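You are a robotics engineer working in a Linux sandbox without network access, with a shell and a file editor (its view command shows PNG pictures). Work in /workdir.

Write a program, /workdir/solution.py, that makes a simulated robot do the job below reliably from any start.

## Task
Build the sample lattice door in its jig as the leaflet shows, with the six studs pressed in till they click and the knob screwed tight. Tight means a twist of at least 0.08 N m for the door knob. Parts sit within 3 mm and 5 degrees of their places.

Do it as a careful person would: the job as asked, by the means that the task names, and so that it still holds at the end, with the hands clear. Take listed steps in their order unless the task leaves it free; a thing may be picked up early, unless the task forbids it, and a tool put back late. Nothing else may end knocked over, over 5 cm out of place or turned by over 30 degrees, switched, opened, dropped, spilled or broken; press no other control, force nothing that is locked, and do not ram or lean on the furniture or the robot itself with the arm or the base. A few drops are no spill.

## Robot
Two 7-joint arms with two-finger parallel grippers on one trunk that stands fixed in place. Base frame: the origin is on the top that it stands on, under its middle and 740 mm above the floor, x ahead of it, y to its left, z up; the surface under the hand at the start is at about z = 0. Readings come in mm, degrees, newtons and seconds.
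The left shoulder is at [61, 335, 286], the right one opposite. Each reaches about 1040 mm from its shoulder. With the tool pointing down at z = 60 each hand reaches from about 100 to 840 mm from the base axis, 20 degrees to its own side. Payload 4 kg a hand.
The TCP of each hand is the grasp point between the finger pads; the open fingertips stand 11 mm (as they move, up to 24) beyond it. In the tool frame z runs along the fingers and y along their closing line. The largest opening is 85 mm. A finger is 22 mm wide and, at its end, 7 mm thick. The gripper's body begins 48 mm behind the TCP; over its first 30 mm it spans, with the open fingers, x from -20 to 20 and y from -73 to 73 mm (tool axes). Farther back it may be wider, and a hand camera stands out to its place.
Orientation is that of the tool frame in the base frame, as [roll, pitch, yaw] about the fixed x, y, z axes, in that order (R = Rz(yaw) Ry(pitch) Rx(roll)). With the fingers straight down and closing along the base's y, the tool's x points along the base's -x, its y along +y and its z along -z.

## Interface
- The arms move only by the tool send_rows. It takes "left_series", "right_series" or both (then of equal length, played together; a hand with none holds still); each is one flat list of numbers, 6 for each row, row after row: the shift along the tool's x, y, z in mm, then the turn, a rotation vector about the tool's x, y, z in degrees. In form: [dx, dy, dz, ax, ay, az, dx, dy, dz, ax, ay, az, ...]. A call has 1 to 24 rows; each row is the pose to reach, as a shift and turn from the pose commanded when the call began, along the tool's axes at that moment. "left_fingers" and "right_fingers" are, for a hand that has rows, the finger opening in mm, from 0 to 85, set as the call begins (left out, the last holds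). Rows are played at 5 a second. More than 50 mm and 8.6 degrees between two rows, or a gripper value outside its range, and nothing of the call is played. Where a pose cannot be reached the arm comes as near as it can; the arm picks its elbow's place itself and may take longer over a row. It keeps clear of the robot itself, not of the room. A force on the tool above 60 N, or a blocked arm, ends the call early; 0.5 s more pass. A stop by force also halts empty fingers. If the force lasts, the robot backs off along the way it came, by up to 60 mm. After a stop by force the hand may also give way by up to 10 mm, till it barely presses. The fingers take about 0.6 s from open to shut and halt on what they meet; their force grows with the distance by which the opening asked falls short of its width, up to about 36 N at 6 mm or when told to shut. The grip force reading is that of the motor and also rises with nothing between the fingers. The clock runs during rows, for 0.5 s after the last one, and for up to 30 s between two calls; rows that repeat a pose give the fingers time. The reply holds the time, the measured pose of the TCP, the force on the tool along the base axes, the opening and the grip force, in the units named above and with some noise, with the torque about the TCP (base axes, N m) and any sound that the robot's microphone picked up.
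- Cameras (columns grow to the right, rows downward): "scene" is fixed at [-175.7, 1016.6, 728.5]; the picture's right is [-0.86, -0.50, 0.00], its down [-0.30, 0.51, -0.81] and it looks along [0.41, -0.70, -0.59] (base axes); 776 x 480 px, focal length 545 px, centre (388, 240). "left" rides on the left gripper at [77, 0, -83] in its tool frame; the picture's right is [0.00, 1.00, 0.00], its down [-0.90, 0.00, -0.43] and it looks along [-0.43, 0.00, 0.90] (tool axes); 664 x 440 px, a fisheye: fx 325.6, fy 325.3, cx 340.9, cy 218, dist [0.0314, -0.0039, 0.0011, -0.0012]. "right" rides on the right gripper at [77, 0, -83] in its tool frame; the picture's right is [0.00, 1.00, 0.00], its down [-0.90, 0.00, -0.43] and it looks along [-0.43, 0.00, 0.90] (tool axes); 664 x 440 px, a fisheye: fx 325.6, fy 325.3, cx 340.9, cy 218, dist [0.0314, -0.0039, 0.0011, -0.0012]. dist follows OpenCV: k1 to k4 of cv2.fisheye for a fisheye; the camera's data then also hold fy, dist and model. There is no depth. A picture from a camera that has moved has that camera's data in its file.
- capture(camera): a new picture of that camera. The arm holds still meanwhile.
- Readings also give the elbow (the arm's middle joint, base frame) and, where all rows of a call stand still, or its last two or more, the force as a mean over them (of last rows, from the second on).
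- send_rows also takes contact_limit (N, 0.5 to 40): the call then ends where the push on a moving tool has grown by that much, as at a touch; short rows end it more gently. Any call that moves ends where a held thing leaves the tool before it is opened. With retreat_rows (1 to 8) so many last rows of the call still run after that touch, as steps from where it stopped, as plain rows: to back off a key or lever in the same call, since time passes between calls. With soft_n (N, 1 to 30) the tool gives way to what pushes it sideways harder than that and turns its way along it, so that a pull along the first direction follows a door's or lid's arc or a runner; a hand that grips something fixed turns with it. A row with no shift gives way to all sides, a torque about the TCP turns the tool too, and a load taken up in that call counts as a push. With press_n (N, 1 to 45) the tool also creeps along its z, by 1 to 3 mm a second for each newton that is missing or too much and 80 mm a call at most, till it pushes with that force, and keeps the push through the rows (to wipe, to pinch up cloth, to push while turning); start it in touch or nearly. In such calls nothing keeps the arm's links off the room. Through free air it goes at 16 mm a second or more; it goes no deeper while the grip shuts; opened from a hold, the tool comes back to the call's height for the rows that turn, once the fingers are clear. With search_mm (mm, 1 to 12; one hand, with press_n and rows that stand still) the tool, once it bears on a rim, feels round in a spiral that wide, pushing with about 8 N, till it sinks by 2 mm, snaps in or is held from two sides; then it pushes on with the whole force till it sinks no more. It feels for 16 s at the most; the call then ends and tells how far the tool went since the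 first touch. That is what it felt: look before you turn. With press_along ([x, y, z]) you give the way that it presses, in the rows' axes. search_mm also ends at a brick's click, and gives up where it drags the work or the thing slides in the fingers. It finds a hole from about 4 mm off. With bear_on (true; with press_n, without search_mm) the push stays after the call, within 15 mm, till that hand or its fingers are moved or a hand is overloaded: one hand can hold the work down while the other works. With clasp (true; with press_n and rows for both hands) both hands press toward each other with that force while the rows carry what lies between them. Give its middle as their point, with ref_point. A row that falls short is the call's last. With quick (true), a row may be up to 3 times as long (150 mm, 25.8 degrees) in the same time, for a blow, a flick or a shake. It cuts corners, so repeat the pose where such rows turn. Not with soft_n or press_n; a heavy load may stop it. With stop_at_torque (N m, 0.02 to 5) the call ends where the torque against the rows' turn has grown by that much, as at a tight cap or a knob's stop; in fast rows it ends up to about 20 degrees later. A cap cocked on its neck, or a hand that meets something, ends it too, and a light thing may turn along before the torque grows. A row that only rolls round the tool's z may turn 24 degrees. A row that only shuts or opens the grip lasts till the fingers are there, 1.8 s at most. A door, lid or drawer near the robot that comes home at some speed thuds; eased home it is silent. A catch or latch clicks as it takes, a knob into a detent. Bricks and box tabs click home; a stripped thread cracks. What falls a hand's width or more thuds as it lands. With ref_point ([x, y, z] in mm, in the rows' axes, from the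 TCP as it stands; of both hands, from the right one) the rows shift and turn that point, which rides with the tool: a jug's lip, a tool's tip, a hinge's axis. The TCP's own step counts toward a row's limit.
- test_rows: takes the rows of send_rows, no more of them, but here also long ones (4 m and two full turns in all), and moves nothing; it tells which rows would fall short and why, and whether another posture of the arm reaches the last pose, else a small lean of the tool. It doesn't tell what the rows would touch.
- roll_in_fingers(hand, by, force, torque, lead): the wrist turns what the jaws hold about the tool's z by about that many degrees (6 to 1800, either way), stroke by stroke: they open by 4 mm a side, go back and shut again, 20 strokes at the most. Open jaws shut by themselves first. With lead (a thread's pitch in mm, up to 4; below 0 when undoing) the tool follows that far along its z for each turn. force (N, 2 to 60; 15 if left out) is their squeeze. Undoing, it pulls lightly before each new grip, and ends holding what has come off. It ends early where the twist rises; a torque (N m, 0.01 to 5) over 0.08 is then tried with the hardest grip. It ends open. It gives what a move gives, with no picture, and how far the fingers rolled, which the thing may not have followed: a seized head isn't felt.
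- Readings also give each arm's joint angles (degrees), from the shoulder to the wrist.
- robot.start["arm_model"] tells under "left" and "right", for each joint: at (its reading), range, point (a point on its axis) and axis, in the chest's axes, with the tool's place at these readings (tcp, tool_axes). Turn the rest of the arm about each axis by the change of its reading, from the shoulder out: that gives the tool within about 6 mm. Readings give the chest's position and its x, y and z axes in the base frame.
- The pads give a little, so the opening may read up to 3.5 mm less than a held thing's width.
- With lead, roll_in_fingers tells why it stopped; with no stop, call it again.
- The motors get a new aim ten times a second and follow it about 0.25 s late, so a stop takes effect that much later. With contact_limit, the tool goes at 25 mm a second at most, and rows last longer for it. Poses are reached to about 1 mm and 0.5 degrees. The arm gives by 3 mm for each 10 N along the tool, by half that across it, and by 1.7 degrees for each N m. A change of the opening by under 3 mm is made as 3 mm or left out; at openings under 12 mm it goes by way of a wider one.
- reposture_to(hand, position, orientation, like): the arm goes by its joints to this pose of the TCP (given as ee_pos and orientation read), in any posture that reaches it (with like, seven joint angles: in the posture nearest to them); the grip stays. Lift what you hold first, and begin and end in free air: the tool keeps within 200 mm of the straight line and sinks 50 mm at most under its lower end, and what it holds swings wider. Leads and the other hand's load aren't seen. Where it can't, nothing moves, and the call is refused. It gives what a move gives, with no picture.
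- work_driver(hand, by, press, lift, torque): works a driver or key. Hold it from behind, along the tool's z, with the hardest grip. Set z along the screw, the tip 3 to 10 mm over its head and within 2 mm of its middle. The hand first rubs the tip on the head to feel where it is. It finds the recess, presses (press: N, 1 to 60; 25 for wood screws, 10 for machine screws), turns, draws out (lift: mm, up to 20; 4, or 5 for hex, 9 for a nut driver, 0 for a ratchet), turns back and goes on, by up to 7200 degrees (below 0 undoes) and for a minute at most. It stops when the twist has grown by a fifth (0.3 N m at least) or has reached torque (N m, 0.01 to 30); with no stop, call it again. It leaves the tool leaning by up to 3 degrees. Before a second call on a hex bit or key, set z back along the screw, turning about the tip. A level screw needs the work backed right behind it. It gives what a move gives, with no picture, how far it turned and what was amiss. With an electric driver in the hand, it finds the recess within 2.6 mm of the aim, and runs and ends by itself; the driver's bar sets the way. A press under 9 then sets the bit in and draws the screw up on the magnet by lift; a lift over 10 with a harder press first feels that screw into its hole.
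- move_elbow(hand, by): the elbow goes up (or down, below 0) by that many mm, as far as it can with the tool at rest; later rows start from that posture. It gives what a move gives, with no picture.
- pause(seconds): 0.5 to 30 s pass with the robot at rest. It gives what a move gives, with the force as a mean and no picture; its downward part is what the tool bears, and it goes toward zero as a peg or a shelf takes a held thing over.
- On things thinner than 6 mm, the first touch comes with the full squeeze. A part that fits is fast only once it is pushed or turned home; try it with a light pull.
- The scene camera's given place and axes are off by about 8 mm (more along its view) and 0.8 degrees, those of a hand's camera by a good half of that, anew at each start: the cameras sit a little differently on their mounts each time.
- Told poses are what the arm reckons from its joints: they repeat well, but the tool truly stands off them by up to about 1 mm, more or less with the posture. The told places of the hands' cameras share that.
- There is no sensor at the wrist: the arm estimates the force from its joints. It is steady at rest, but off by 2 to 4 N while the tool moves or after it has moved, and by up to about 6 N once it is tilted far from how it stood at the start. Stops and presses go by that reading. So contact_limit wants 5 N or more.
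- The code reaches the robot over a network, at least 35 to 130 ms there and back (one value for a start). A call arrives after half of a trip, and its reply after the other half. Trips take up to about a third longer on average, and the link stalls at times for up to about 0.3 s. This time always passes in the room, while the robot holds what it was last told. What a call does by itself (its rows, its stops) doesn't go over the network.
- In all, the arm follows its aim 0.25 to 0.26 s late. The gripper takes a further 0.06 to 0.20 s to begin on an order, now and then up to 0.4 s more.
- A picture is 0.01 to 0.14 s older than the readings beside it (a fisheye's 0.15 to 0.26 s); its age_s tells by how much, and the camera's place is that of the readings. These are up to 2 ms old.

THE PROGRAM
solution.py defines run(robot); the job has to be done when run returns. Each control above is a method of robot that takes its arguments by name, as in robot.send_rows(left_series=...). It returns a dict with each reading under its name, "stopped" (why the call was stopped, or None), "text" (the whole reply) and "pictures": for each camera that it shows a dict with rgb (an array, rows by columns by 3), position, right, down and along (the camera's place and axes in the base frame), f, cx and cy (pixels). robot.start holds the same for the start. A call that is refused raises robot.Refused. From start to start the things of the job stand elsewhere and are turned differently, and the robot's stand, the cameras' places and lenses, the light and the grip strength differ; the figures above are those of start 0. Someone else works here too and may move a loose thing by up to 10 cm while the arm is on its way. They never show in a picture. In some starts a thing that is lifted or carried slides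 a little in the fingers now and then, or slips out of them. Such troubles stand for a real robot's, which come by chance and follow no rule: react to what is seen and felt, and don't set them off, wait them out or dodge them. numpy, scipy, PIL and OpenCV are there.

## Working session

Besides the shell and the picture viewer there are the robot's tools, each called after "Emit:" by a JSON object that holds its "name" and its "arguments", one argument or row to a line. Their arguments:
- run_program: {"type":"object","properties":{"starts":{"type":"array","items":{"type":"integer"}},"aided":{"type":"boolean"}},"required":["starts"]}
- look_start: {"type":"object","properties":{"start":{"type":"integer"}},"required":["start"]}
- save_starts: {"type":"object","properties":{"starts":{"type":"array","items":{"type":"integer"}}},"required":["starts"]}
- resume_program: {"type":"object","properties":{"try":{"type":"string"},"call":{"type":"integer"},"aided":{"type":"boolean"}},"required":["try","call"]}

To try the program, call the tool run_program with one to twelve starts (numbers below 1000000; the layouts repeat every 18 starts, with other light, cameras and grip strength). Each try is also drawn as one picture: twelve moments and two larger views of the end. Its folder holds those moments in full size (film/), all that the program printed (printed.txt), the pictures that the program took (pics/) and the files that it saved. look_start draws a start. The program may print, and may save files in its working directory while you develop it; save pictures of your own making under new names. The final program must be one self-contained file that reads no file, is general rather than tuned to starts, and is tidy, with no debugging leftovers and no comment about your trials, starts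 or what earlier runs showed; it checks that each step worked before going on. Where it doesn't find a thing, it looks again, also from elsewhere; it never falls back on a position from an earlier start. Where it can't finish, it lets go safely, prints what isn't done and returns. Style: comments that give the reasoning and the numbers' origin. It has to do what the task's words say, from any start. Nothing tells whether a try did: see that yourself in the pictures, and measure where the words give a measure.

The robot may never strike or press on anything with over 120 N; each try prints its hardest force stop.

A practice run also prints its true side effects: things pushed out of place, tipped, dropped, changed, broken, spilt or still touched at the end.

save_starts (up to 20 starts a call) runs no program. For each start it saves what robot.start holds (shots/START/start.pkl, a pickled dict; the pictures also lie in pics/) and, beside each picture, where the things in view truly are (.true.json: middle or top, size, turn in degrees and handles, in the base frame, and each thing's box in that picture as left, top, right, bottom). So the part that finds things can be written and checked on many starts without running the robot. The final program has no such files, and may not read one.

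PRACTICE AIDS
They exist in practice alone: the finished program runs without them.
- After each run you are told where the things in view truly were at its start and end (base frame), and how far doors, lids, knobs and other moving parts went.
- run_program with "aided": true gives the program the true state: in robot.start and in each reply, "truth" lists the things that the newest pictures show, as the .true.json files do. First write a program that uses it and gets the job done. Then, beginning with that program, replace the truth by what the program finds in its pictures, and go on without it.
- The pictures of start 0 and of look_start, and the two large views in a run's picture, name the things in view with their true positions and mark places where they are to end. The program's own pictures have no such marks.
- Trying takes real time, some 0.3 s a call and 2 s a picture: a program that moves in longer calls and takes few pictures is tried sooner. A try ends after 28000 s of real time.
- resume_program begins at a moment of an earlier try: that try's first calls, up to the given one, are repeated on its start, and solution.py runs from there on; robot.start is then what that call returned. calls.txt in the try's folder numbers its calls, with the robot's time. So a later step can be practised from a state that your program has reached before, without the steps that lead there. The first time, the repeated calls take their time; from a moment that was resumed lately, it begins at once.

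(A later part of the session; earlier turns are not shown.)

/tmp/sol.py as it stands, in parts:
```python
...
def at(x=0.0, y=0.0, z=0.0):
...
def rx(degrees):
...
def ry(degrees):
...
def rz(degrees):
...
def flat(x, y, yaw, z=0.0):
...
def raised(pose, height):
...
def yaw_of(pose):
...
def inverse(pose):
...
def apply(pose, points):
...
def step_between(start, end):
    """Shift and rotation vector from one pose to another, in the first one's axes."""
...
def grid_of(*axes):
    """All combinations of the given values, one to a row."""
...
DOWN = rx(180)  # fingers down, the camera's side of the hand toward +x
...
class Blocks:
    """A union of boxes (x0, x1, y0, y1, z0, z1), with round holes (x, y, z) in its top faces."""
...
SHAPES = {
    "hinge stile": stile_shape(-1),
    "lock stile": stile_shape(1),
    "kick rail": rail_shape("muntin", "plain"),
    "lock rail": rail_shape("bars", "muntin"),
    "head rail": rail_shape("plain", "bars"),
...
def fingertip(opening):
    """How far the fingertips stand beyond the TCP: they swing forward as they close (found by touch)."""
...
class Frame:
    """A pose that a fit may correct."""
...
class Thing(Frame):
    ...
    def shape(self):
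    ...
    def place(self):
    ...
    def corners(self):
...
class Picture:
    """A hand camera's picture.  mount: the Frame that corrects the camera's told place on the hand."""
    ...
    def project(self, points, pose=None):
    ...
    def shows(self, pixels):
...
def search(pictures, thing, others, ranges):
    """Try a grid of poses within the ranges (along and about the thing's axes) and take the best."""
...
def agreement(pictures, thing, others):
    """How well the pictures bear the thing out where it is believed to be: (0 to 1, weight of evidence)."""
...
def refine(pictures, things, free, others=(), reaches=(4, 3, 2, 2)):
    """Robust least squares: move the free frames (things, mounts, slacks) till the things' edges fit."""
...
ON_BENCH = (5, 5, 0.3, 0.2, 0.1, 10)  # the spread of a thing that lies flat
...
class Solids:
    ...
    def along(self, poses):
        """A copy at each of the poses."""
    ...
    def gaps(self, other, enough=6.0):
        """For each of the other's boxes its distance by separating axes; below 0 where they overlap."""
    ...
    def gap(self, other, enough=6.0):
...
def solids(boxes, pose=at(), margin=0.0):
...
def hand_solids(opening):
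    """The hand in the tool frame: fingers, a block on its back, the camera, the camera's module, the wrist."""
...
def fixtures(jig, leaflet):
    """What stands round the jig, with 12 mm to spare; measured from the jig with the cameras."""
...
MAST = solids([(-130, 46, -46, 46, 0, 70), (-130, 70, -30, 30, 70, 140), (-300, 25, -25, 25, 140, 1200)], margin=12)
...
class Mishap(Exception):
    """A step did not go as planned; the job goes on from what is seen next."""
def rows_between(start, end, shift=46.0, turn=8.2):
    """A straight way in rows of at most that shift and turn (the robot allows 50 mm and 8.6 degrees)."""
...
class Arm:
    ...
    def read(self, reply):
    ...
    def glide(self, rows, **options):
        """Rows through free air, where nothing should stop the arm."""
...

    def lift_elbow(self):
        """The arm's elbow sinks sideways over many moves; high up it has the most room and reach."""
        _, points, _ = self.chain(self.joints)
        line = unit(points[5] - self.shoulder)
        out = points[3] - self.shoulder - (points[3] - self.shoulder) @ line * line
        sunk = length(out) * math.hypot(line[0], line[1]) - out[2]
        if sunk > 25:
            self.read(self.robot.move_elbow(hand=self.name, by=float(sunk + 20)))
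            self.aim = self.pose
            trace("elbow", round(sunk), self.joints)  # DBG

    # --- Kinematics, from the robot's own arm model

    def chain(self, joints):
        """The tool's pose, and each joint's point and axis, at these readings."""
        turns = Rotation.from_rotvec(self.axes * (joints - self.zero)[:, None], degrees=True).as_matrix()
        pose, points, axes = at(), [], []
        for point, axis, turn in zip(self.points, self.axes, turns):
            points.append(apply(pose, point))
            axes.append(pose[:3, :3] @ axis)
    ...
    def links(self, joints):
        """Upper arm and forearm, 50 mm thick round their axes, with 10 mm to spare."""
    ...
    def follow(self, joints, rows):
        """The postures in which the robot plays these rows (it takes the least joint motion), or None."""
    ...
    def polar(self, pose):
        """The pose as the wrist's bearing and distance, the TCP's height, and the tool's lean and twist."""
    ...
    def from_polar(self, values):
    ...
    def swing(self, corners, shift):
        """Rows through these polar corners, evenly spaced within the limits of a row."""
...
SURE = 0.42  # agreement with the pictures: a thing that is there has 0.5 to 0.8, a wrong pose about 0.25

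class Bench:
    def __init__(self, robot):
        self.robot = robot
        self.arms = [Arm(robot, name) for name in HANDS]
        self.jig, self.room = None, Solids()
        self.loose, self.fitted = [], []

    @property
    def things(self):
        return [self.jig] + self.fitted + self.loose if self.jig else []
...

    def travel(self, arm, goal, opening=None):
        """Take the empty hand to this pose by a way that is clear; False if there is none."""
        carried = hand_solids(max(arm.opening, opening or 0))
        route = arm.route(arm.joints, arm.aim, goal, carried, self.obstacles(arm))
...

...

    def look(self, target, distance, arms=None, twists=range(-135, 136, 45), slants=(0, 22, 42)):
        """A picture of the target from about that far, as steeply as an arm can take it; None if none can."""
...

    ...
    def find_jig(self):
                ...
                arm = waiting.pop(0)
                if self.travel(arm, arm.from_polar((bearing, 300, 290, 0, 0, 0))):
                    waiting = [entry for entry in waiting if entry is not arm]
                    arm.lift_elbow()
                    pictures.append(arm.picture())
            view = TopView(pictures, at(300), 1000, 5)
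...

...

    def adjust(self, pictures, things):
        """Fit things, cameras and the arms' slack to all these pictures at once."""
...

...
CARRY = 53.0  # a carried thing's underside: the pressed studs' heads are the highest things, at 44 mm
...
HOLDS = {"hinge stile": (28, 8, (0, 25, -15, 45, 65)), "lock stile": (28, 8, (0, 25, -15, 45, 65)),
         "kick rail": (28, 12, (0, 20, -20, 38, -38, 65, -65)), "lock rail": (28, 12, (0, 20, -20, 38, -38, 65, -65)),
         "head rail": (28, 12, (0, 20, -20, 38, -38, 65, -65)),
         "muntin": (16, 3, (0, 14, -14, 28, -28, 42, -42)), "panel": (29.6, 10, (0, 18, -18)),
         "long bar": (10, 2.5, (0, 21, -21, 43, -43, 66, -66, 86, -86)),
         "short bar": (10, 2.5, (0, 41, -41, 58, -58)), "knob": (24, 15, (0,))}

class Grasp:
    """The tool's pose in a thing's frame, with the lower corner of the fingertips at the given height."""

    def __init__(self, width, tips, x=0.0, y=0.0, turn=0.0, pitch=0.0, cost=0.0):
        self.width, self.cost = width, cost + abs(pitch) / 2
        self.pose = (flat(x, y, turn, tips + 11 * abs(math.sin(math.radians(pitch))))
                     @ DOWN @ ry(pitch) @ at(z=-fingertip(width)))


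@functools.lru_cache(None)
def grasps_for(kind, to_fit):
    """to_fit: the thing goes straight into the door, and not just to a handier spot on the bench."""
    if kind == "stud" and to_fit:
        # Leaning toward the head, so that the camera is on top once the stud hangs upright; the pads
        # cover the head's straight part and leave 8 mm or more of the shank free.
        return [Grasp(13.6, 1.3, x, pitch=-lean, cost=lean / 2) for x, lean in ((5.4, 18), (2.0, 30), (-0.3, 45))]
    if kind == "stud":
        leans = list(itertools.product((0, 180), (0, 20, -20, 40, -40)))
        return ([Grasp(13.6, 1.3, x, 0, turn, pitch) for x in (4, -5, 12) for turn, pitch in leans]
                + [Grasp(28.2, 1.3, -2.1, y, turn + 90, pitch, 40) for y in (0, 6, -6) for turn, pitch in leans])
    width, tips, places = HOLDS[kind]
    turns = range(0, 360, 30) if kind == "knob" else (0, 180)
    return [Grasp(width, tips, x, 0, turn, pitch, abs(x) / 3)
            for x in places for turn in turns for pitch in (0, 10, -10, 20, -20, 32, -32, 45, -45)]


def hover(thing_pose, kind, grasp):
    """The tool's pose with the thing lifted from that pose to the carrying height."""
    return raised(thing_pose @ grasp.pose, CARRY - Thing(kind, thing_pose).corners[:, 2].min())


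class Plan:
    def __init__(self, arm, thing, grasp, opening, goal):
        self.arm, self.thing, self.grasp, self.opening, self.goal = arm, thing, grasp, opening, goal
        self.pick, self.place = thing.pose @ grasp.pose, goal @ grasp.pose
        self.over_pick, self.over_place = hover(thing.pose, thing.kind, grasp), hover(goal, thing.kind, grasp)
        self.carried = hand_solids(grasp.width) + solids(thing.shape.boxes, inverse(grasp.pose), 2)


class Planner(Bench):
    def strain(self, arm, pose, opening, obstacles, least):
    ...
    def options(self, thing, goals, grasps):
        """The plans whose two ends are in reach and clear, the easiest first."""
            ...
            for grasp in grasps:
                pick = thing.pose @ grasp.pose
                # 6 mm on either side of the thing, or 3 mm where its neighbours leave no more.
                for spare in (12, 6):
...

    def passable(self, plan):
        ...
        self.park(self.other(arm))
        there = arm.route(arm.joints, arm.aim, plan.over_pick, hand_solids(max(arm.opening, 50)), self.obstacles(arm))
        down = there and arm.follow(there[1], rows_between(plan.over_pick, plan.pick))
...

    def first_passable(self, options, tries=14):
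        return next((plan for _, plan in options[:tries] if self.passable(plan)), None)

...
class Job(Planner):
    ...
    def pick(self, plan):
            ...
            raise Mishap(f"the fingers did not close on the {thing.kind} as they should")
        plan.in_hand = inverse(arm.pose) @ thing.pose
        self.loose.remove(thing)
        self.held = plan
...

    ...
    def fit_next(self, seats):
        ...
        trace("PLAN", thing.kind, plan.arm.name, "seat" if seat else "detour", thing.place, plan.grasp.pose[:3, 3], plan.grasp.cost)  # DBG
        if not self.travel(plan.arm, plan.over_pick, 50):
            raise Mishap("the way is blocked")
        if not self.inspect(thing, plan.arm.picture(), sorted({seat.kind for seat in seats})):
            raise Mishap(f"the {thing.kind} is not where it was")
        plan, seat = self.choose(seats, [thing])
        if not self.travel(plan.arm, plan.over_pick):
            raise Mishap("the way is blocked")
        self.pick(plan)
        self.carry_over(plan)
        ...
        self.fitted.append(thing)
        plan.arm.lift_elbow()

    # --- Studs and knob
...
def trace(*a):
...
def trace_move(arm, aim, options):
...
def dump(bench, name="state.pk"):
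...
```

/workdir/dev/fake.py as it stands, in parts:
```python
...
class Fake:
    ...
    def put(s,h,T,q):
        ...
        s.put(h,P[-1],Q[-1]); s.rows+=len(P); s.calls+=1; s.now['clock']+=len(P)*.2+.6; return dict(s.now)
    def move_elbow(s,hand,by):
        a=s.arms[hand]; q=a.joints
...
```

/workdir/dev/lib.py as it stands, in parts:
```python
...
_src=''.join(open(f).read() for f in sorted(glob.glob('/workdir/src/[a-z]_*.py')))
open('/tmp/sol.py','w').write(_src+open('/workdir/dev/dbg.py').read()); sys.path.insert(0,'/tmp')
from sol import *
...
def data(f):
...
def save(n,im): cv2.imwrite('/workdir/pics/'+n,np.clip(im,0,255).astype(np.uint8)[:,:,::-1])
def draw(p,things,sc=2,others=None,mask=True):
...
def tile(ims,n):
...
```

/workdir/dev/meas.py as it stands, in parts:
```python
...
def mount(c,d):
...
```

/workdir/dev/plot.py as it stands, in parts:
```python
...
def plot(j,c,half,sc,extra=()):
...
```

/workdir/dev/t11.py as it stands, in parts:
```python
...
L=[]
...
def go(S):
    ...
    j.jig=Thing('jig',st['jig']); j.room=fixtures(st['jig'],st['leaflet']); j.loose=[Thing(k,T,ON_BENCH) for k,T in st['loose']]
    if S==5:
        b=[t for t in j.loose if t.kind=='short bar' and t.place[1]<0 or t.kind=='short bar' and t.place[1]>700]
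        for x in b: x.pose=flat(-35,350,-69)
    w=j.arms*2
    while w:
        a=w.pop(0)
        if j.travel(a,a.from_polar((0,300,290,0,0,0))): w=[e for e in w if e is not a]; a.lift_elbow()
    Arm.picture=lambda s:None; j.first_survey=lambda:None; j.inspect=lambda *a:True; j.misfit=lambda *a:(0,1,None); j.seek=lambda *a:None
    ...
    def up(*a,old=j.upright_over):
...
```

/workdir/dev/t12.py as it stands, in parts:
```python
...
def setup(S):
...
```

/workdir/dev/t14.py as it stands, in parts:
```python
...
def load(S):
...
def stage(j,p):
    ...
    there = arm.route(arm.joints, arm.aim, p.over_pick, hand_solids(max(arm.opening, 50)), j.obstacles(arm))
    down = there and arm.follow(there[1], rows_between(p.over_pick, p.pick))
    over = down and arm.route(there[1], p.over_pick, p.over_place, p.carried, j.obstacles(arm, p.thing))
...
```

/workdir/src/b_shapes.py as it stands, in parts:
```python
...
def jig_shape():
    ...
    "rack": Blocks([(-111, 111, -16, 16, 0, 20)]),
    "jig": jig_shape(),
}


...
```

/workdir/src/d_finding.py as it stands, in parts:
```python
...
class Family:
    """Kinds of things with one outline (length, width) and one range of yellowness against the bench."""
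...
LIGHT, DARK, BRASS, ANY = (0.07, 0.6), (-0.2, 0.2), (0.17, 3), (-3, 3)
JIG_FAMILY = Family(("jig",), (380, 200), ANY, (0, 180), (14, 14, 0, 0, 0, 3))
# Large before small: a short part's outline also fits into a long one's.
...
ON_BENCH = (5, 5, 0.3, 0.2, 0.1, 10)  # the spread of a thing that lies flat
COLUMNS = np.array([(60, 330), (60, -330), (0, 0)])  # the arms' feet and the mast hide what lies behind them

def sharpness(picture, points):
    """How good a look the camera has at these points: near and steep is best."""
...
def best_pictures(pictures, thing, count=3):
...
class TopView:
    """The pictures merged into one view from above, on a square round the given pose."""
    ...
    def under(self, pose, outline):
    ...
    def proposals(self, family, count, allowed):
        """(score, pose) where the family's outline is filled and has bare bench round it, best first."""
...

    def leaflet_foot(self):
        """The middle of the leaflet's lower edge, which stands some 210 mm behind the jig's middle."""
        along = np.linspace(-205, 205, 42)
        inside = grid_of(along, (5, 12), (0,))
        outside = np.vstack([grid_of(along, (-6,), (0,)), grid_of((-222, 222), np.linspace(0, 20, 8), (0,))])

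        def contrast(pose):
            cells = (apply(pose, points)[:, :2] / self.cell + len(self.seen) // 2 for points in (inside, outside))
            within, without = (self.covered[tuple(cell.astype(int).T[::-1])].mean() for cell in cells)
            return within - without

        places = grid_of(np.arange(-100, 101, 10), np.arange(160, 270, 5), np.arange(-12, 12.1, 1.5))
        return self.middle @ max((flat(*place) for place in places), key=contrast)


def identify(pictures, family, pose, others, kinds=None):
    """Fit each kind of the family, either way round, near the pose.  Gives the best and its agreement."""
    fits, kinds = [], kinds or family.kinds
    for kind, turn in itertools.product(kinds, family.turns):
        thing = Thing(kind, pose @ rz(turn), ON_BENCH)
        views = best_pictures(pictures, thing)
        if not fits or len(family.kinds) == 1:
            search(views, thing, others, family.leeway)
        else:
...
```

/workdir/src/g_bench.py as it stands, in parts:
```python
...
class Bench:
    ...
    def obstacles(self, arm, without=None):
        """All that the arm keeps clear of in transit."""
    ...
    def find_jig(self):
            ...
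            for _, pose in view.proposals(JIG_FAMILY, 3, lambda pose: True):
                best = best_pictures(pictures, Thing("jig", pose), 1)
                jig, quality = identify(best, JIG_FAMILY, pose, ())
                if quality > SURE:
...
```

```bash
cd /workdir; grep -v "^ *[0-9.]*   \. " runs/013_start6/log.txt | head -20 | cut -c1-200; ls runs/013_start6/pics | head -30 | tr '\n' ' '; cd dev; python3 -c "
from lib import *
fs=sorted(glob.glob('../runs/013_start6/pics/*_left.png')+glob.glob('../runs/013_start6/pics/*_right.png'))
save('p.png',tile([data(f)['rgb'] for f in fs[2:6]],2))"
```

```text
   6.5   picture 1 left
  13.1   picture 2 right
  13.1    proposal jig 0.91 [270. 275.] -0.01
  13.1    fits [('jig', 69, 0.48), ('jig', 54, 0.45)]
  21.9   picture 3 left
  21.9 calibration view 0.38
  26.7   picture 4 left
  26.7 calibration view 0.5
  31.5   picture 5 left
  31.5 calibration view 0.3
  31.5 mounts [ 0.1 -1.7 -9.6 -1.   0.4 -1.3] [0. 0. 0. 0. 0. 0.] [274.9 275.8   0. ]
  36.0   picture 6 left
  38.8   picture 7 left
  41.3   picture 8 left
  46.0   picture 9 left
  56.7   picture 10 left
  66.6   picture 11 left
  82.7   picture 12 right
  82.7 calibration view 0.52
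  87.0   picture 13 right
000_left.json 000_left.png 000_right.json 000_right.png 000_scene.json 000_scene.png 004_left.json 004_left.png 008_right.json 008_right.png 012_left.json 012_left.png 015_left.json 015_left.png 017_left.json 017_left.png 020_left.json 020_left.png 022_left.json 022_left.png 025_left.json 025_left.png 027_left.json 027_left.png 031_left.json 031_left.png 036_left.json 036_left.png 042_right.json 042_right.png 
```

View /workdir/pics/p.png

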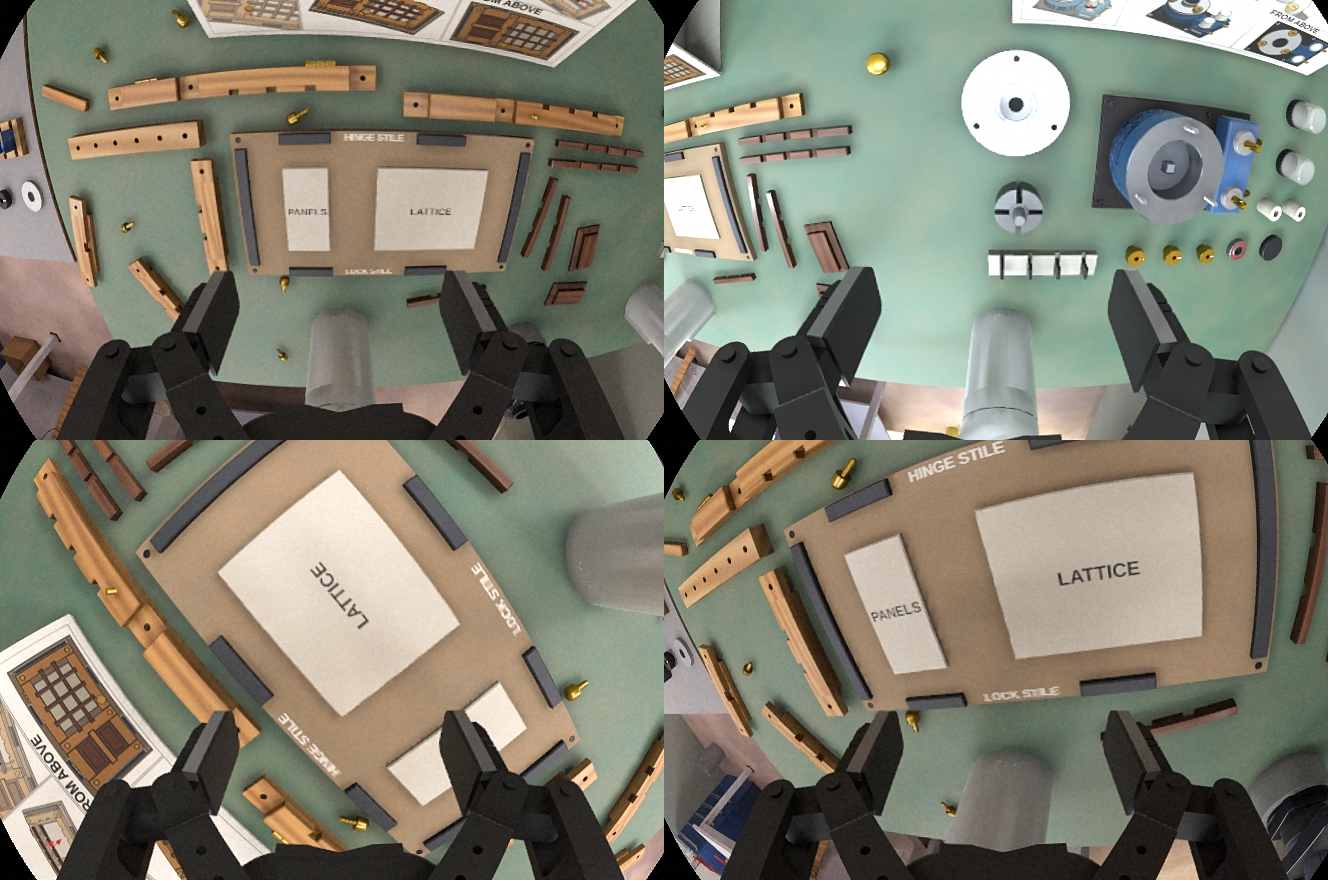

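```bash
cd /workdir; python3 - <<'E'
s=open('src/g_bench.py').read()
s=s.replace('''                best = best_pictures(pictures, Thing("jig", pose), 1)
''','''                # 44 mm toward the head there is a white pad, and as far the other way the brown board.
                pose = min((pose, pose @ rz(180)),
                           key=lambda pose: (view.red + view.yellow)[view.under(pose @ at(44), (40, 90))].mean())
                best = best_pictures(pictures, Thing("jig", pose), 1)
''')
open('src/g_bench.py','w').write(s)
s=open('src/d_finding.py').read()
s=s.replace('JIG_FAMILY = Family(("jig",), (380, 200), ANY, (0, 180), (14, 14, 0, 0, 0, 3))','JIG_FAMILY = Family(("jig",), (380, 200), ANY, leeway=(14, 14, 0, 0, 0, 3))')
open('src/d_finding.py','w').write(s)
E
cd dev; cat > t15.py <<'E'
from lib import *
sol.trace=lambda *a:None
for d in sorted(glob.glob('../runs/012_*')+glob.glob('../runs/013_*')):
    fs=sorted(f for f in glob.glob(d+'/pics/*.png') if '/000' not in f)[:2]; P=[Picture(data(f),Frame(at()),85) for f in fs]; view=TopView(P,at(300),1000,5)
    _,pose=view.proposals(JIG_FAMILY,3,lambda p:True)[0]; v=[(view.red + view.yellow)[view.under(p @ at(44), (40, 90))].mean() for p in (pose,pose@rz(180))]
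    pose=pose if v[0]<v[1] else pose@rz(180); jig,q=identify(best_pictures(P,Thing('jig',pose),1),JIG_FAMILY,pose,())
    print(d.split('start')[1],np.round(v,2),round(yaw_of(jig.pose)),round(q,2),end=' | ')
E
python3 t15.py; cat > t13.py <<'E'
from t14 import *
j,seats=load(0); t=[t for t in j.loose if t.kind=='stud'][0]; arm=j.arms[1]
p=j.options(t,[t.pose],grasps_for('stud',False))[0][1]; ob=j.obstacles(arm); ev=ob+arm.column; C=hand_solids(50); print(len(ev.poses),len(MAST.poses))
g=C.along(arm.aim).gaps(ev,1); print(np.flatnonzero(g<0),g[g<0]); g=C.along(p.over_pick).gaps(ev,1); print(np.flatnonzero(g<0),g[g<0]); g=arm.links(arm.joints).gaps(ob,1); print(np.flatnonzero(g<0),g[g<0])
a,b=arm.polar(arm.aim),arm.polar(p.over_pick); print(a,b); rows=arm.swing([a,b],44)+[p.over_pick]; Q=arm.follow(arm.joints,rows); print(Q and Q[-1])
E
python3 t13.py
```

```text
0 [0.3 0.1] -90 0.77 | 1 [0.3 0.1] -90 0.75 | 10 [0.3 0.1] -90 0.71 | 13 [ 0.3 -0. ] -90 0.79 | 15 [0.3 0. ] -90 0.76 | 16 [0.3 0. ] -90 0.78 | 17 [0.3 0.1] -90 0.67 | 5 [0.3 0. ] -90 0.77 | 8 [0.3 0.1] -90 0.75 | 11 [0.3 0.1] -90 0.68 | 12 [0.3 0.1] -91 0.43 | 14 [0.3 0.1] -90 0.77 | 2 [0.3 0.1] -90 0.7 | 3 [0.2 0.1] -89 0.6 | 4 [0.3 0. ] -90 0.8 | 5 [ 0.3 -0. ] -90 0.78 | 6 [0.3 0.1] -90 0.45 | 7 [ 0.3 -0.1] -90 0.79 | 9 [0.3 0.1] -90 0.69 | 135 3
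[] []
[] []
[] []
[ 77.1 456.5  78.7   0.    0.  145.3] [  76.4  459.8   79.3    0.     0.  -124. ]
[113.2  50.3  61.9 103.3 -51.6  60.  -78.5]
```

```bash
cd /workdir; grep -h -B1 " elbow " runs/01[23]_start*/log.txt | sed 's/.* w [0-9.]* //' | cut -c1-120 | head -36
```

```text
 [ 50 -45  76 109  44  86 -53] 
  54.0 elbow 116 [ 52.8 -13.7 114.4 108.9  14.   66.2 -13.7]
```

```bash
cd /workdir; python3 - <<'E'
s=open('src/f_arms.py').read()
a=s.index("    def lift_elbow(self):"); b=s.index("    # --- Kinematics")
s=s[:a]+'''    def take_posture(self, joints):
        """Aloft, change over to this posture by the joints: a turn in rows also swings the elbow down sideways."""
        if np.abs(joints - self.joints).max() > 12:
            pose = self.chain(joints)[0]
            self.read(self.robot.reposture_to(
                hand=self.name, position=pose[:3, 3].tolist(), like=joints.tolist(),
                orientation=Rotation.from_matrix(pose[:3, :3]).as_euler("xyz", degrees=True).tolist()))
            self.aim = self.pose
            trace_move(self, pose, {"posture": joints.round().tolist()})  # DBG

'''+s[b:]
open('src/f_arms.py','w').write(s)

s=open('src/g_bench.py').read()
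a=s.index("    def travel(self"); b=s.index("    def look(self")
s=s[:a]+'''    def rests(self, arm, last_joint):
        """Postures with the elbow up and the hand out to the arm's own side, where it is out of the other's way."""
        postures = (np.array([-bearing, 18, 0, 97, 0, 65, last_joint]) for bearing in (70, 45, 20, 0))
        return [joints for joints in postures if hand_solids(85).along(
            [arm.chain(joints)[0] @ rz(turn) for turn in range(0, 360, 45)]).gap(self.room, 30) >= 30]

    def park(self, arm):
        if not arm.parked:
            for joints in self.rests(arm, np.clip(arm.joints[6], -110, 110)):
                route = arm.route(arm.joints, arm.aim, arm.chain(joints)[0], hand_solids(arm.opening), self.obstacles(arm))
                if route:
                    arm.glide(route[0])
                    arm.take_posture(joints)
                    arm.parked = True
                    return
            raise Mishap(f"the {arm.name} arm finds no way to its rest")

    def approaches(self, arm, goal, opening):
        """Clear ways for the empty hand: from where it is, or anew from rest.  Each is (rest, rows, last posture)."""
        hand, obstacles = hand_solids(max(arm.opening, opening)), self.obstacles(arm)
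        route = arm.route(arm.joints, arm.aim, goal, hand, obstacles)
        if route:
            yield None, *route
        rests = [joints for last in (-110, 0, 110) for joints in self.rests(arm, last)[:1]]
        if rests:
            rest = min(rests, key=lambda joints: abs((arm.polar(goal) - arm.polar(arm.chain(joints)[0]))[5] % 360 - 180) * -1)
            route = arm.route(rest, arm.chain(rest)[0], goal, hand, obstacles)
            if route:
                yield rest, *route

    def go(self, arm, approach, opening):
        rest, rows, _ = approach
        if rest is not None:
            self.park(arm)
            arm.take_posture(rest)
        arm.parked = False
        arm.glide(rows, opening=opening)

    def travel(self, arm, goal, opening):
        """Take the empty hand to this pose by a way that is clear; False if there is none."""
        approach = next(self.approaches(arm, goal, opening), None)
        if approach:
            self.go(arm, approach, opening)
        return bool(approach)

'''+s[b:]
s=s.replace('''                if self.travel(arm, arm.from_polar((bearing, 300, 290, 0, 0, 0))):
                    waiting = [entry for entry in waiting if entry is not arm]
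                    arm.lift_elbow()
''','''                route = arm.route(arm.joints, arm.aim, arm.from_polar((bearing, 340, 290, 0, 0, 0)),
                                  hand_solids(85), self.obstacles(arm))
                if route:
                    waiting = [entry for entry in waiting if entry is not arm]
                    arm.glide(route[0])
''')
a=s.index("                best = best_pictures(pictures, Thing(\"jig\""); b=s.index("    def adjust(self")
s=s[:a]+'''                picture = best_pictures(pictures, Thing("jig", pose), 1)[0]
                seen = jig_as_seen(picture, pose)
                if agreement([picture], seen, ())[0] > SURE:
                    self.jig = Thing("jig", flat(*seen.place[:2], yaw_of(seen.pose)), ON_BENCH)
                    # Till it has been seen, the leaflet is taken to stand as near as it ever could.
                    self.room = fixtures(self.jig.pose, self.jig.pose @ at(y=170))
                    return
        raise Mishap("the jig is not to be seen")

    def calibrate(self, arm, pictures):
        """Seen with the hand turned three ways, the jig tells how the camera truly sits on the hand."""
        for twist, along in ((-100, -70), (0, 0), (100, 70)):
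            target = apply(self.door, (along * arm.outward, 0, 0))
            picture = self.look(target, 220, [arm], (twist,)) or self.look(target, 320, [arm], (twist,))
            if picture:
                seen = jig_as_seen(picture, self.jig.pose)
                picture.slack.pose = (inverse(picture.told) @ self.jig.pose @ inverse(seen.pose) @ picture.pose
                                      @ inverse(arm.mount.pose))
                pictures.append(picture)
                trace("calibration view", agreement([picture], self.jig, ())[0])  # DBG
        self.adjust(pictures, [self.jig])

'''+s[b:]
s=s.replace('''class Bench:
''','''def jig_as_seen(picture, near):
    """Where the jig seems to be to a camera whose own place is still off by some millimetres."""
    seen = Thing("jig", near, (10, 10, 10, 1, 1, 2))
    search([picture], seen, (), (18, 18, 6, 0, 0, 3))
    refine([picture], [seen], [seen], (), (6, 4, 3, 2))
    return seen


class Bench:
''')
s=s.replace('''rest = min(rests, key=lambda joints: abs((arm.polar(goal) - arm.polar(arm.chain(joints)[0]))[5] % 360 - 180) * -1)''',
'''twist = arm.polar(goal)[5]
            rest = max(rests, key=lambda joints: math.cos(math.radians(twist - arm.polar(arm.chain(joints)[0])[5])))''')
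open('src/g_bench.py','w').write(s)
s=open('src/d_finding.py').read()
s=s.replace('JIG_FAMILY = Family(("jig",), (380, 200), ANY, leeway=(14, 14, 0, 0, 0, 3))','JIG_FAMILY = Family(("jig",), (380, 200), ANY)')
open('src/d_finding.py','w').write(s)

s=open('src/h_planning.py').read()
a=s.index("class Grasp:"); b=s.index("class Planner(")
s=s[:a]+'''class Grasp:
    """The tool's pose in a thing's frame, with the lower corner of the fingertips at the given height.

    With a roll the hand comes down leaning sideways (`taking`); the closing pads then square the thing up.
    """

    def __init__(self, width, tips, x=0.0, y=0.0, turn=0.0, pitch=0.0, cost=0.0, roll=0.0):
        self.width, self.cost = width, cost + abs(pitch) / 2 + 2.5 * abs(roll)
        tip = flat(x, y, turn, tips + 11 * abs(math.sin(math.radians(pitch))))
        self.pose, self.taking = (tip @ rx(lean) @ DOWN @ ry(pitch) @ at(z=-fingertip(width)) for lean in (0, roll))


@functools.lru_cache(None)
def grasps_for(kind, to_fit):
    """to_fit: the thing goes straight into the door, and not just to a handier spot on the bench."""
    if kind == "stud" and to_fit:
        # Leaning toward the head, so that the camera is on top once the stud hangs upright; the pads
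        # cover the head's straight part and leave 8 mm or more of the shank free.
        return [Grasp(13.6, 1.3, x, pitch=-lean, cost=lean / 2) for x, lean in ((5.4, 18), (2.0, 30), (-0.3, 45))]
    if kind == "stud":
        leans = list(itertools.product((0, 180), (0, 20, -20, 40, -40)))
        return ([Grasp(13.6, 1.3, x, 0, turn, pitch) for x in (4, -5, 12) for turn, pitch in leans]
                + [Grasp(28.2, 1.3, -2.1, y, turn + 90 + skew, pitch, 40 + abs(skew))  # by its two ends
                   for y in (0, 4, -4, 7, -7) for turn, pitch in leans for skew in (0, 10, -10, 20, -20)
                   if not (pitch and skew)])
    width, tips, places = HOLDS[kind]
    turns = range(0, 360, 30) if kind == "knob" else (0, 180)
    leans = [(pitch, 0) for pitch in (0, 10, -10, 20, -20, 32, -32, 45, -45)] + [(0, 10), (0, -10)] * (width > 25)
    return [Grasp(width, tips, x, 0, turn, pitch, abs(x) / 3, roll) for x in places for turn in turns for pitch, roll in leans]


class Plan:
    def __init__(self, arm, thing, grasp, opening, goal):
        self.arm, self.thing, self.grasp, self.opening, self.goal = arm, thing, grasp, opening, goal
        self.pick, self.place = thing.pose @ grasp.taking, goal @ grasp.pose
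        self.over_pick = raised(self.pick, CARRY - thing.corners[:, 2].min())
        self.over_place = raised(self.place, CARRY - Thing(thing.kind, goal).corners[:, 2].min())
        self.in_hand = inverse(grasp.pose)
        self.carried = hand_solids(grasp.width) + solids(thing.shape.boxes, self.in_hand, 2)
        self.approach = None


'''+s[b:]
s=s.replace("pick = thing.pose @ grasp.pose\n","pick = thing.pose @ grasp.taking\n")
a=s.index("        there = arm.route(arm.joints, arm.aim, plan.over_pick"); b=s.index("    def first_passable")
s=s[:a]+'''        obstacles = self.obstacles(arm, plan.thing)
        for plan.approach in self.approaches(arm, plan.over_pick, 50):
            there = plan.approach[2]
            down = arm.follow(there, rows_between(plan.over_pick, plan.pick))
            over = down and arm.route(there, plan.over_pick, plan.over_place, plan.carried, obstacles)
            down = over and arm.follow(over[1], rows_between(plan.over_place, plan.place))
            if down and arm.links(down[-1]).gap(obstacles) > 0:
                return True
        return False

'''+s[b:]
open('src/h_planning.py','w').write(s)

s=open('src/i_job.py').read()
s=s.replace('''        plan.in_hand = inverse(arm.pose) @ thing.pose
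''','')
s=s.replace('''        if not self.travel(plan.arm, plan.over_pick, 50):
            raise Mishap("the way is blocked")
''','''        self.go(plan.arm, plan.approach, 50)
''').replace('''        if not self.travel(plan.arm, plan.over_pick):
            raise Mishap("the way is blocked")
''','''        self.go(plan.arm, plan.approach, 50)
''').replace("        plan.arm.lift_elbow()\n","")
open('src/i_job.py','w').write(s)

s=open('dev/fake.py').read()
s=s[:s.index("    def move_elbow")]+'''    def reposture_to(s,hand,position,orientation,like):
        s.put(hand,s.arms[hand].chain(np.array(like))[0],np.array(like,float)); s.now['clock']+=3; s.calls+=1; s.reps=getattr(s,'reps',0)+1; return dict(s.now)
'''
open('dev/fake.py','w').write(s)
for f in ('dev/t11.py','dev/t12.py'):
    s=open(f).read()
    s=s.replace("if j.travel(a,a.from_polar((0,300,290,0,0,0))): w=[e for e in w if e is not a]; a.lift_elbow()","if j.travel(a,a.from_polar((0,340,290,0,0,0)),85): w=[e for e in w if e is not a]")
    a=s.find("    if S==5:"); 
    if a>0: s=s[:a]+s[s.index("    w=j.arms*2"):]
    s=s.replace("'cpu',","'cpu',getattr(r,'reps',0),'rep',")
    open(f,'w').write(s)
import pickle,numpy as np
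st=pickle.load(open('states/6.pk','rb')); J=st['jig']; J[:3,:2]*=-1; L=J.copy(); L[:3,3]+=J[:3,:3]@[20,205,0]; st['leaflet']=L; pickle.dump(st,open('states/6.pk','wb'))
E
cd dev; python3 -c "
from t12 import *
j=setup(0)
for a in j.arms: print([a.chain(q)[0][:3,3] for q in j.rests(a,0)], a.polar(a.chain(j.rests(a,110)[0])[0]))"
cat > dry.sh <<'E'
#!/bin/bash
# dry.sh starts... : two at a time, 150 s each at most
cd /workdir/dev; python3 -c "import lib"; printf '%s\n' "$@" | xargs -P2 -I{} sh -c 'timeout 150 python3 t11.py {} 2>&1 | tail -1 | grep . || echo {} TIMEOUT'
E
chmod +x dry.sh; sed -i "s#^open('/tmp/sol.py','w').write(_src+open('/workdir/dev/dbg.py').read()); sys.path#_src+=open('/workdir/dev/dbg.py').read()\nif open('/tmp/sol.py').read()!=_src: open('/tmp/sol.py','w').write(_src)\nsys.path#" lib.py; ./dry.sh 0 1 5 13 15 16 | cut -c1-420
```

```text
[array([203.2, 719.4, 243.7]), array([354.4, 622.3, 243.7]), array([450.4, 470.5, 243.7]), array([475. , 328.5, 243.7])] [  69.8  415.   243.7   -0.    -0.  -109.8]
[array([ 203.2, -719.6,  243.8]), array([ 354.4, -622.5,  243.8]), array([ 450.4, -470.7,  243.8]), array([ 475. , -328.7,  243.8])] [-69.8 414.9 243.8  -0.   -0.  109.8]
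1 681 s 29 cpu 8 rep hi:l0/0 lo:r-15/0 ki:l0/0 he:l0/0 lo:l0/10 st:l5/18 st:l5/18 st*:l-5/0 st:l5/18 st*:l-5/0 st:l5/18 st*:l-5/20 st:l5/18 st*:l-2/40 st:l2/30 Pl0 Pl0 Pl0 Pl12 Pl12 Pl0 mu:l0/10 pa:l0/0 pa:l0/10 lo:l0/10 lo:l0/0 sh:l0/10 sh:l0/20 sh:r41/0 kn:r0/20
5 13 s 1 cpu 0 rep FAIL MISHAP the right arm finds no way to its rest
0 723 s 31 cpu 12 rep lo:r0/0 hi:l0/0 he:l0/10 lo:l-20/0 ki:r38/0 st:l5/18 st:l5/18 st:l5/18 st*:l-5/40 st:r2/30 st*:l12/40 st:l5/18 st*:r-2/0 st:r5/18 Pr0 Pr0 Pr0 Pr0 Pr0 Pr0 mu:l0/20 pa:l0/0 pa:r0/45 lo:r0/0 lo:r0/0 sh:r0/0 sh:r0/10 sh:l41/20 kn:l0/0
13 332 s 11 cpu 4 rep lo:r0/0 hi:l0/0 he:l0/10 lo:l0/10 ki:l0/10 st:l5/18 st:l5/18 st:l5/18 st*:l12/0 st:l5/18 st*:l-2/40 st:l5/18 FAIL MISHAP no arm can take a stud to its place
15 611 s 22 cpu 3 rep lo:l0/20 hi:l0/0 ki:l0/0 lo:l0/0 he:l0/10 st:l5/18 st:l2/30 st:l5/18 st:l5/18 st*:l-5/20 st:l2/30 st*:l-2/40 st:l2/30 Pl0 Pl0 Pl0 Pl0 Pl12 Pr0 mu:l0/0 pa:l0/0 pa:l18/0 lo:l0/10 lo:l0/20 sh:l0/10 sh:l0/20 sh:r0/0 kn:r0/20
16 365 s 37 cpu 6 rep hi:l0/0 lo:l0/0 he:l0/10 lo:l0/10 ki:l0/0 st:l5/18 st*:r-2/0 st:l5/18 st*:l12/0 st:r5/18 st*:l-2/20 st:l5/18 st*:l-5/20 st:l2/30 FAIL MISHAP no arm can take a stud to its place
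```

```bash
cd /workdir/dev; python3 - <<'E'
s=open('t14.py').read()
a=s.index("    there = arm.route"); b=s.index("    down = there")
s=s[:a]+"    there=next(j.approaches(arm,p.over_pick,50),None); there=there and there[1:]\n"+s[b:]
open('t14.py','w').write(s)
E
python3 t14.py 13 16; python3 -c "
from plot import *
j,_=load(5); a=j.arms[1]; print(j.rests(a,0),a.joints,a.pose[:3,3])
for q in [np.array([-b,18,0,97,0,65,0]) for b in (70,45,20,0)]: print(hand_solids(85).along(a.chain(q)[0]).gaps(j.room,50))
ims=[]
for S in (13,16):
    j,_=load(S); t=[t for t in j.loose if t.kind=='stud'][0]; ims.append(plot(j,t.place,140,1.6))
save('p.png',np.hstack(ims))"
```

```text
== 13 [324.7 220.2  -0.1] [array([  63.,   75.,   49.,   93.,  -14.,   97., -137.]), array([-70.,  18.,   0.,  97.,   0.,  65., 110.])]
stud [562.7 458.5   0.1] -31 direct 0 [] takers 0 []
== 16 [325.5  19.8  -0.2] [array([-34.,  70., -54., 126.,  -7.,  30., 120.]), array([ -70.,   18.,    0.,   97.,    0.,   65., -110.])]
stud [304.9 223.1  -0. ] -60 direct 0 [] takers 0 []
[] [ 36.8   6.3  41.6 104.6  -4.4  70.7   6.1] [ 400. -330.  290.]
[  50.    50.    50.    50.  -237.2   50.    50.    50.    50. ]
[  50.    50.    50.    50.  -131.1   50.    50.    50.    50. ]
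[50.  46.7 50.  50.  36.2 50.  50.  50.  50. ]
[50.  46.7 50.  49.1 50.  50.  50.  50.  50. ]
```

View /workdir/pics/p.png

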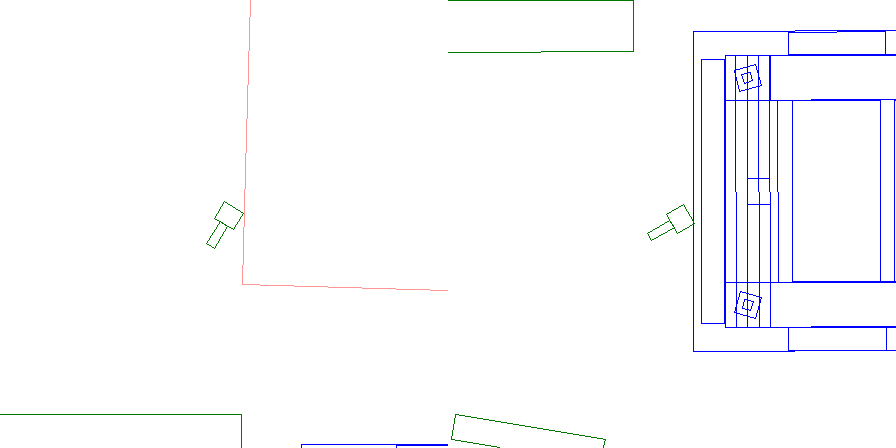

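```bash
cd /workdir; python3 - <<'E'
s=open('src/h_planning.py').read()
a=s.index("        leans = list(itertools.product((0, 180), (0, 20, -20, 40, -40)))"); b=s.index("    width, tips, places = HOLDS[kind]")
s=s[:a]+'''        leans = list(itertools.product((0, 180), (0, 20, -20, 40, -40, 55, -55)))
        by_the_head = [Grasp(13.6, 1.3, x, 0, turn, pitch, abs(x - 3)) for x in (3, -4, -8, 12) for turn, pitch in leans]
        by_the_shank = [Grasp(5.6, 1.3, -14, 0, turn, pitch, 40) for turn, pitch in leans if abs(pitch) < 30]
        by_the_ends = [Grasp(28.2, 1.3, -2.1, y, turn + 90 + skew, pitch, 50 + abs(skew) + abs(y))
                       for y in (0, 5, -5) for turn, pitch in leans for skew in (0, 12, -12, 22, -22)
                       if abs(pitch) < 50 and not (pitch and y)]
        return by_the_head + by_the_shank + by_the_ends
'''+s[b:]
open('src/h_planning.py','w').write(s)
s=open('src/g_bench.py').read()
s=s.replace("for bearing in (70, 45, 20, 0))\n        return [joints","for bearing in (70, 45, 20, 0, -20))\n        return [joints").replace(".gap(self.room, 30) >= 30]",".gap(self.room, 15) >= 15]")
open('src/g_bench.py','w').write(s)
s=open('src/d_finding.py').read()
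s=s.replace('''        places = grid_of(np.arange(-100, 101, 10), np.arange(160, 270, 5), np.arange(-12, 12.1, 1.5))
        return self.middle @ max((flat(*place) for place in places), key=contrast)
''','''        places = grid_of(np.arange(-140, 141, 10), np.arange(160, 270, 5), np.arange(-12, 12.1, 1.5))
        return self.middle @ max((flat(*place) for place in places), key=contrast)
''')
open('src/d_finding.py','w').write(s)
E
cd dev; cat > t16.py <<'E'
from lib import *
ims=[]
for d,S in (('012',13),('012',1),('013',7)):
    st=pickle.load(open(f'../states/{S}.pk','rb')); D=f'../runs/{d}_start{S}'
    fs=sorted(f for f in glob.glob(D+'/pics/*.png') if '/000' not in f); P=[Picture(data(f),Frame(st['mounts']['right' in f]),85) for f in fs]
    SHAPES['leaf']=Blocks([(-215,215,0,3,0,300)],pitch=8); t=Thing('leaf',st['leaflet']@rx(-32))
    for x in (-215,215):
        q=apply(st['leaflet'],[(x,20,10)]); p=max(P,key=lambda p:(p.shows(p.project(q))*sharpness(p,q)*(1+.8*(np.sign(x)*apply(inverse(st['leaflet']),p.eye)[0]>215))).sum())
        im=cv2.copyMakeBorder(draw(p,[t],2,mask=False),*[200]*4,cv2.BORDER_CONSTANT); u=(p.project(q)[0]*2).astype(int); ims.append(im[u[1]:u[1]+400,u[0]:u[0]+400])
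save('p.png',tile(ims[::2]+ims[1::2],3))
E
python3 t16.py
```

```text
(no output)
```

View /workdir/pics/p.png

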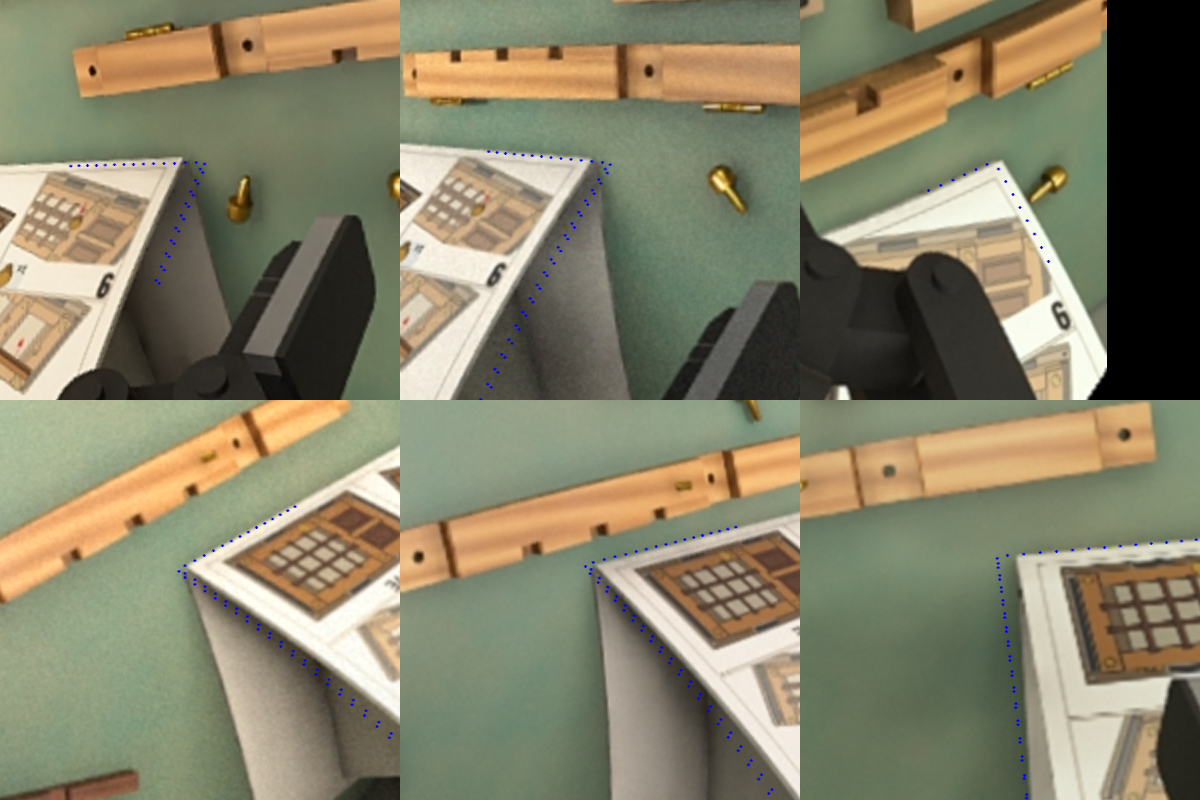

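```bash
cd /workdir; python3 - <<'E'
s=open('src/b_shapes.py').read()
s=s.replace('''    "jig": jig_shape(),
''','''    "jig": jig_shape(),
    "leaflet": Blocks([(-210, 210, 0, 0.5, 0, 297)], pitch=6),  # an A3 sheet on a stand
''')
open('src/b_shapes.py','w').write(s)
s=open('src/d_finding.py').read()
a=s.index("    def leaflet_foot"); b=s.index("def identify")
s=s[:a]+'''    def leaflet_foot(self):
        """Roughly the middle of the leaflet's lower edge, which stands some 210 mm behind the jig's middle."""
        along = np.linspace(-200, 200, 41)
        inside = grid_of(along, (5, 12), (0,))
        outside = np.vstack([grid_of(along, (-6,), (0,)), grid_of((-218, 218), np.linspace(0, 20, 8), (0,))])

        def contrast(pose):
            cells = (apply(pose, points)[:, :2] / self.cell + len(self.seen) // 2 for points in (inside, outside))
            within, without = (self.covered[tuple(cell.astype(int).T[::-1])].mean() for cell in cells)
            return within - without

        places = grid_of(np.arange(-140, 141, 10), np.arange(160, 270, 5), np.arange(-12, 12.1, 1.5))
        return self.middle @ max((flat(*place) for place in places), key=contrast)


def fit_leaflet(pictures, foot):
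    leaflet = Thing("leaflet", foot @ rx(-LEAFLET_LEAN), (15, 4, 4, 2, 2, 2))
    search(pictures, leaflet, (), (30, 0, 0, 0, 0, 0))
    refine(pictures, [leaflet], [leaflet], (), (6, 4, 3, 2))
    return leaflet.pose


'''+s[b:]
s=s.replace("COLUMNS = ","LEAFLET_LEAN = 32.0\nCOLUMNS = ")
open('src/d_finding.py','w').write(s)
E
cd dev; cat > t16.py <<'E'
from lib import *
sol.trace=lambda *a:None
ims=[]
for D in sorted(glob.glob('../runs/012_*')+glob.glob('../runs/013_*')):
    S=D.split('start')[1]; st=pickle.load(open(f'../states/{S}.pk','rb'))
    fs=sorted(f for f in glob.glob(D+'/pics/*.png') if '/000' not in f)[2:]; P=[Picture(data(f),Frame(st['mounts']['right' in f]),85) for f in fs]
    foot=TopView(P,st['jig'],720,2).leaflet_foot(); T=fit_leaflet(P,foot); t=Thing('leaflet',T); L=inverse(st['jig'])@T
    print(S,step_between(foot@rx(-32),T).round(1),L[:3,3].round(1),round(agreement(P,t,())[0],2)); st['leaflet2']=T; pickle.dump(st,open(f'../states/{S}.pk','wb'))
E
python3 t16.py
```

```text
0 [ 0.2 -3.3  4.7  2.2  0.   0.1] [  0.2 209.7   5.7] 0.9
1 [-2.7 -4.5  5.  -0.6 -0.1  0.1] [  7.3 198.9   6.7] 0.54
10 [ 3.9 -5.3  4.2  1.8 -0.2  0.2] [ 13.9 217.7   6.4] 0.87
13 [ 4.4 -6.   3.8  1.8 -0.3  0.4] [  4.3 206.8   6.4] 0.89
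15 [-5.4 -3.1  5.6  1.9  0.  -0. ] [ 44.6 204.9   6.4] 0.89
16 [ 2.8 -3.9  5.5  1.7 -0.4  0.7] [ 22.8 214.5   6.7] 0.87
17 [-3.1 -4.2  4.3  2.1  0.3 -0.5] [ 16.8 208.9   5.9] 0.87
5 [ 1.1 -3.1  4.6 -2.3  0.8 -0.6] [ 61.1 214.9   5.6] 0.64
8 [ 1.6 -2.3  6.1  1.8 -0.   0.1] [ 21.6 216.2   6.4] 0.85
11 [-4.2 -5.9  2.8 -3.2  0.5  0. ] [-24.3 211.6   5.5] 0.63
12 [ 2.3 -6.2  3.  -1.3  0.3 -0.1] [ 82.4 211.4   5.8] 0.59
14 [-0.4 -3.8  5.2  1.6 -0.1  0.3] [ 19.6 209.6   6.4] 0.88
2 [-4.2 -1.9  6.1  1.9  0.2 -0.4] [  5.8 206.6   6.2] 0.87
3 [-1.7 -2.2  6.6  1.2  0.1 -0.2] [ 18.3 216.6   6.7] 0.87
4 [ 4.  -5.2  4.1  1.9 -0.3  0.2] [-26.1 202.7   6.3] 0.86
5 [-7.2 -3.6  4.9  2.1 -0.1  0.4] [ 52.8 214.4   6.1] 0.86
6 [-3.4 -5.9  3.  -4.7 -0.2  0.2] [ -3.5 206.8   5.7] 0.49
7 [-3.8 -4.5  3.8  2.6 -0.2  0.3] [-83.9 208.4   5.6] 0.86
9 [-3.9 -1.1  6.3  2.1  0.4 -0.6] [ 16.1 217.4   5.9] 0.86
```

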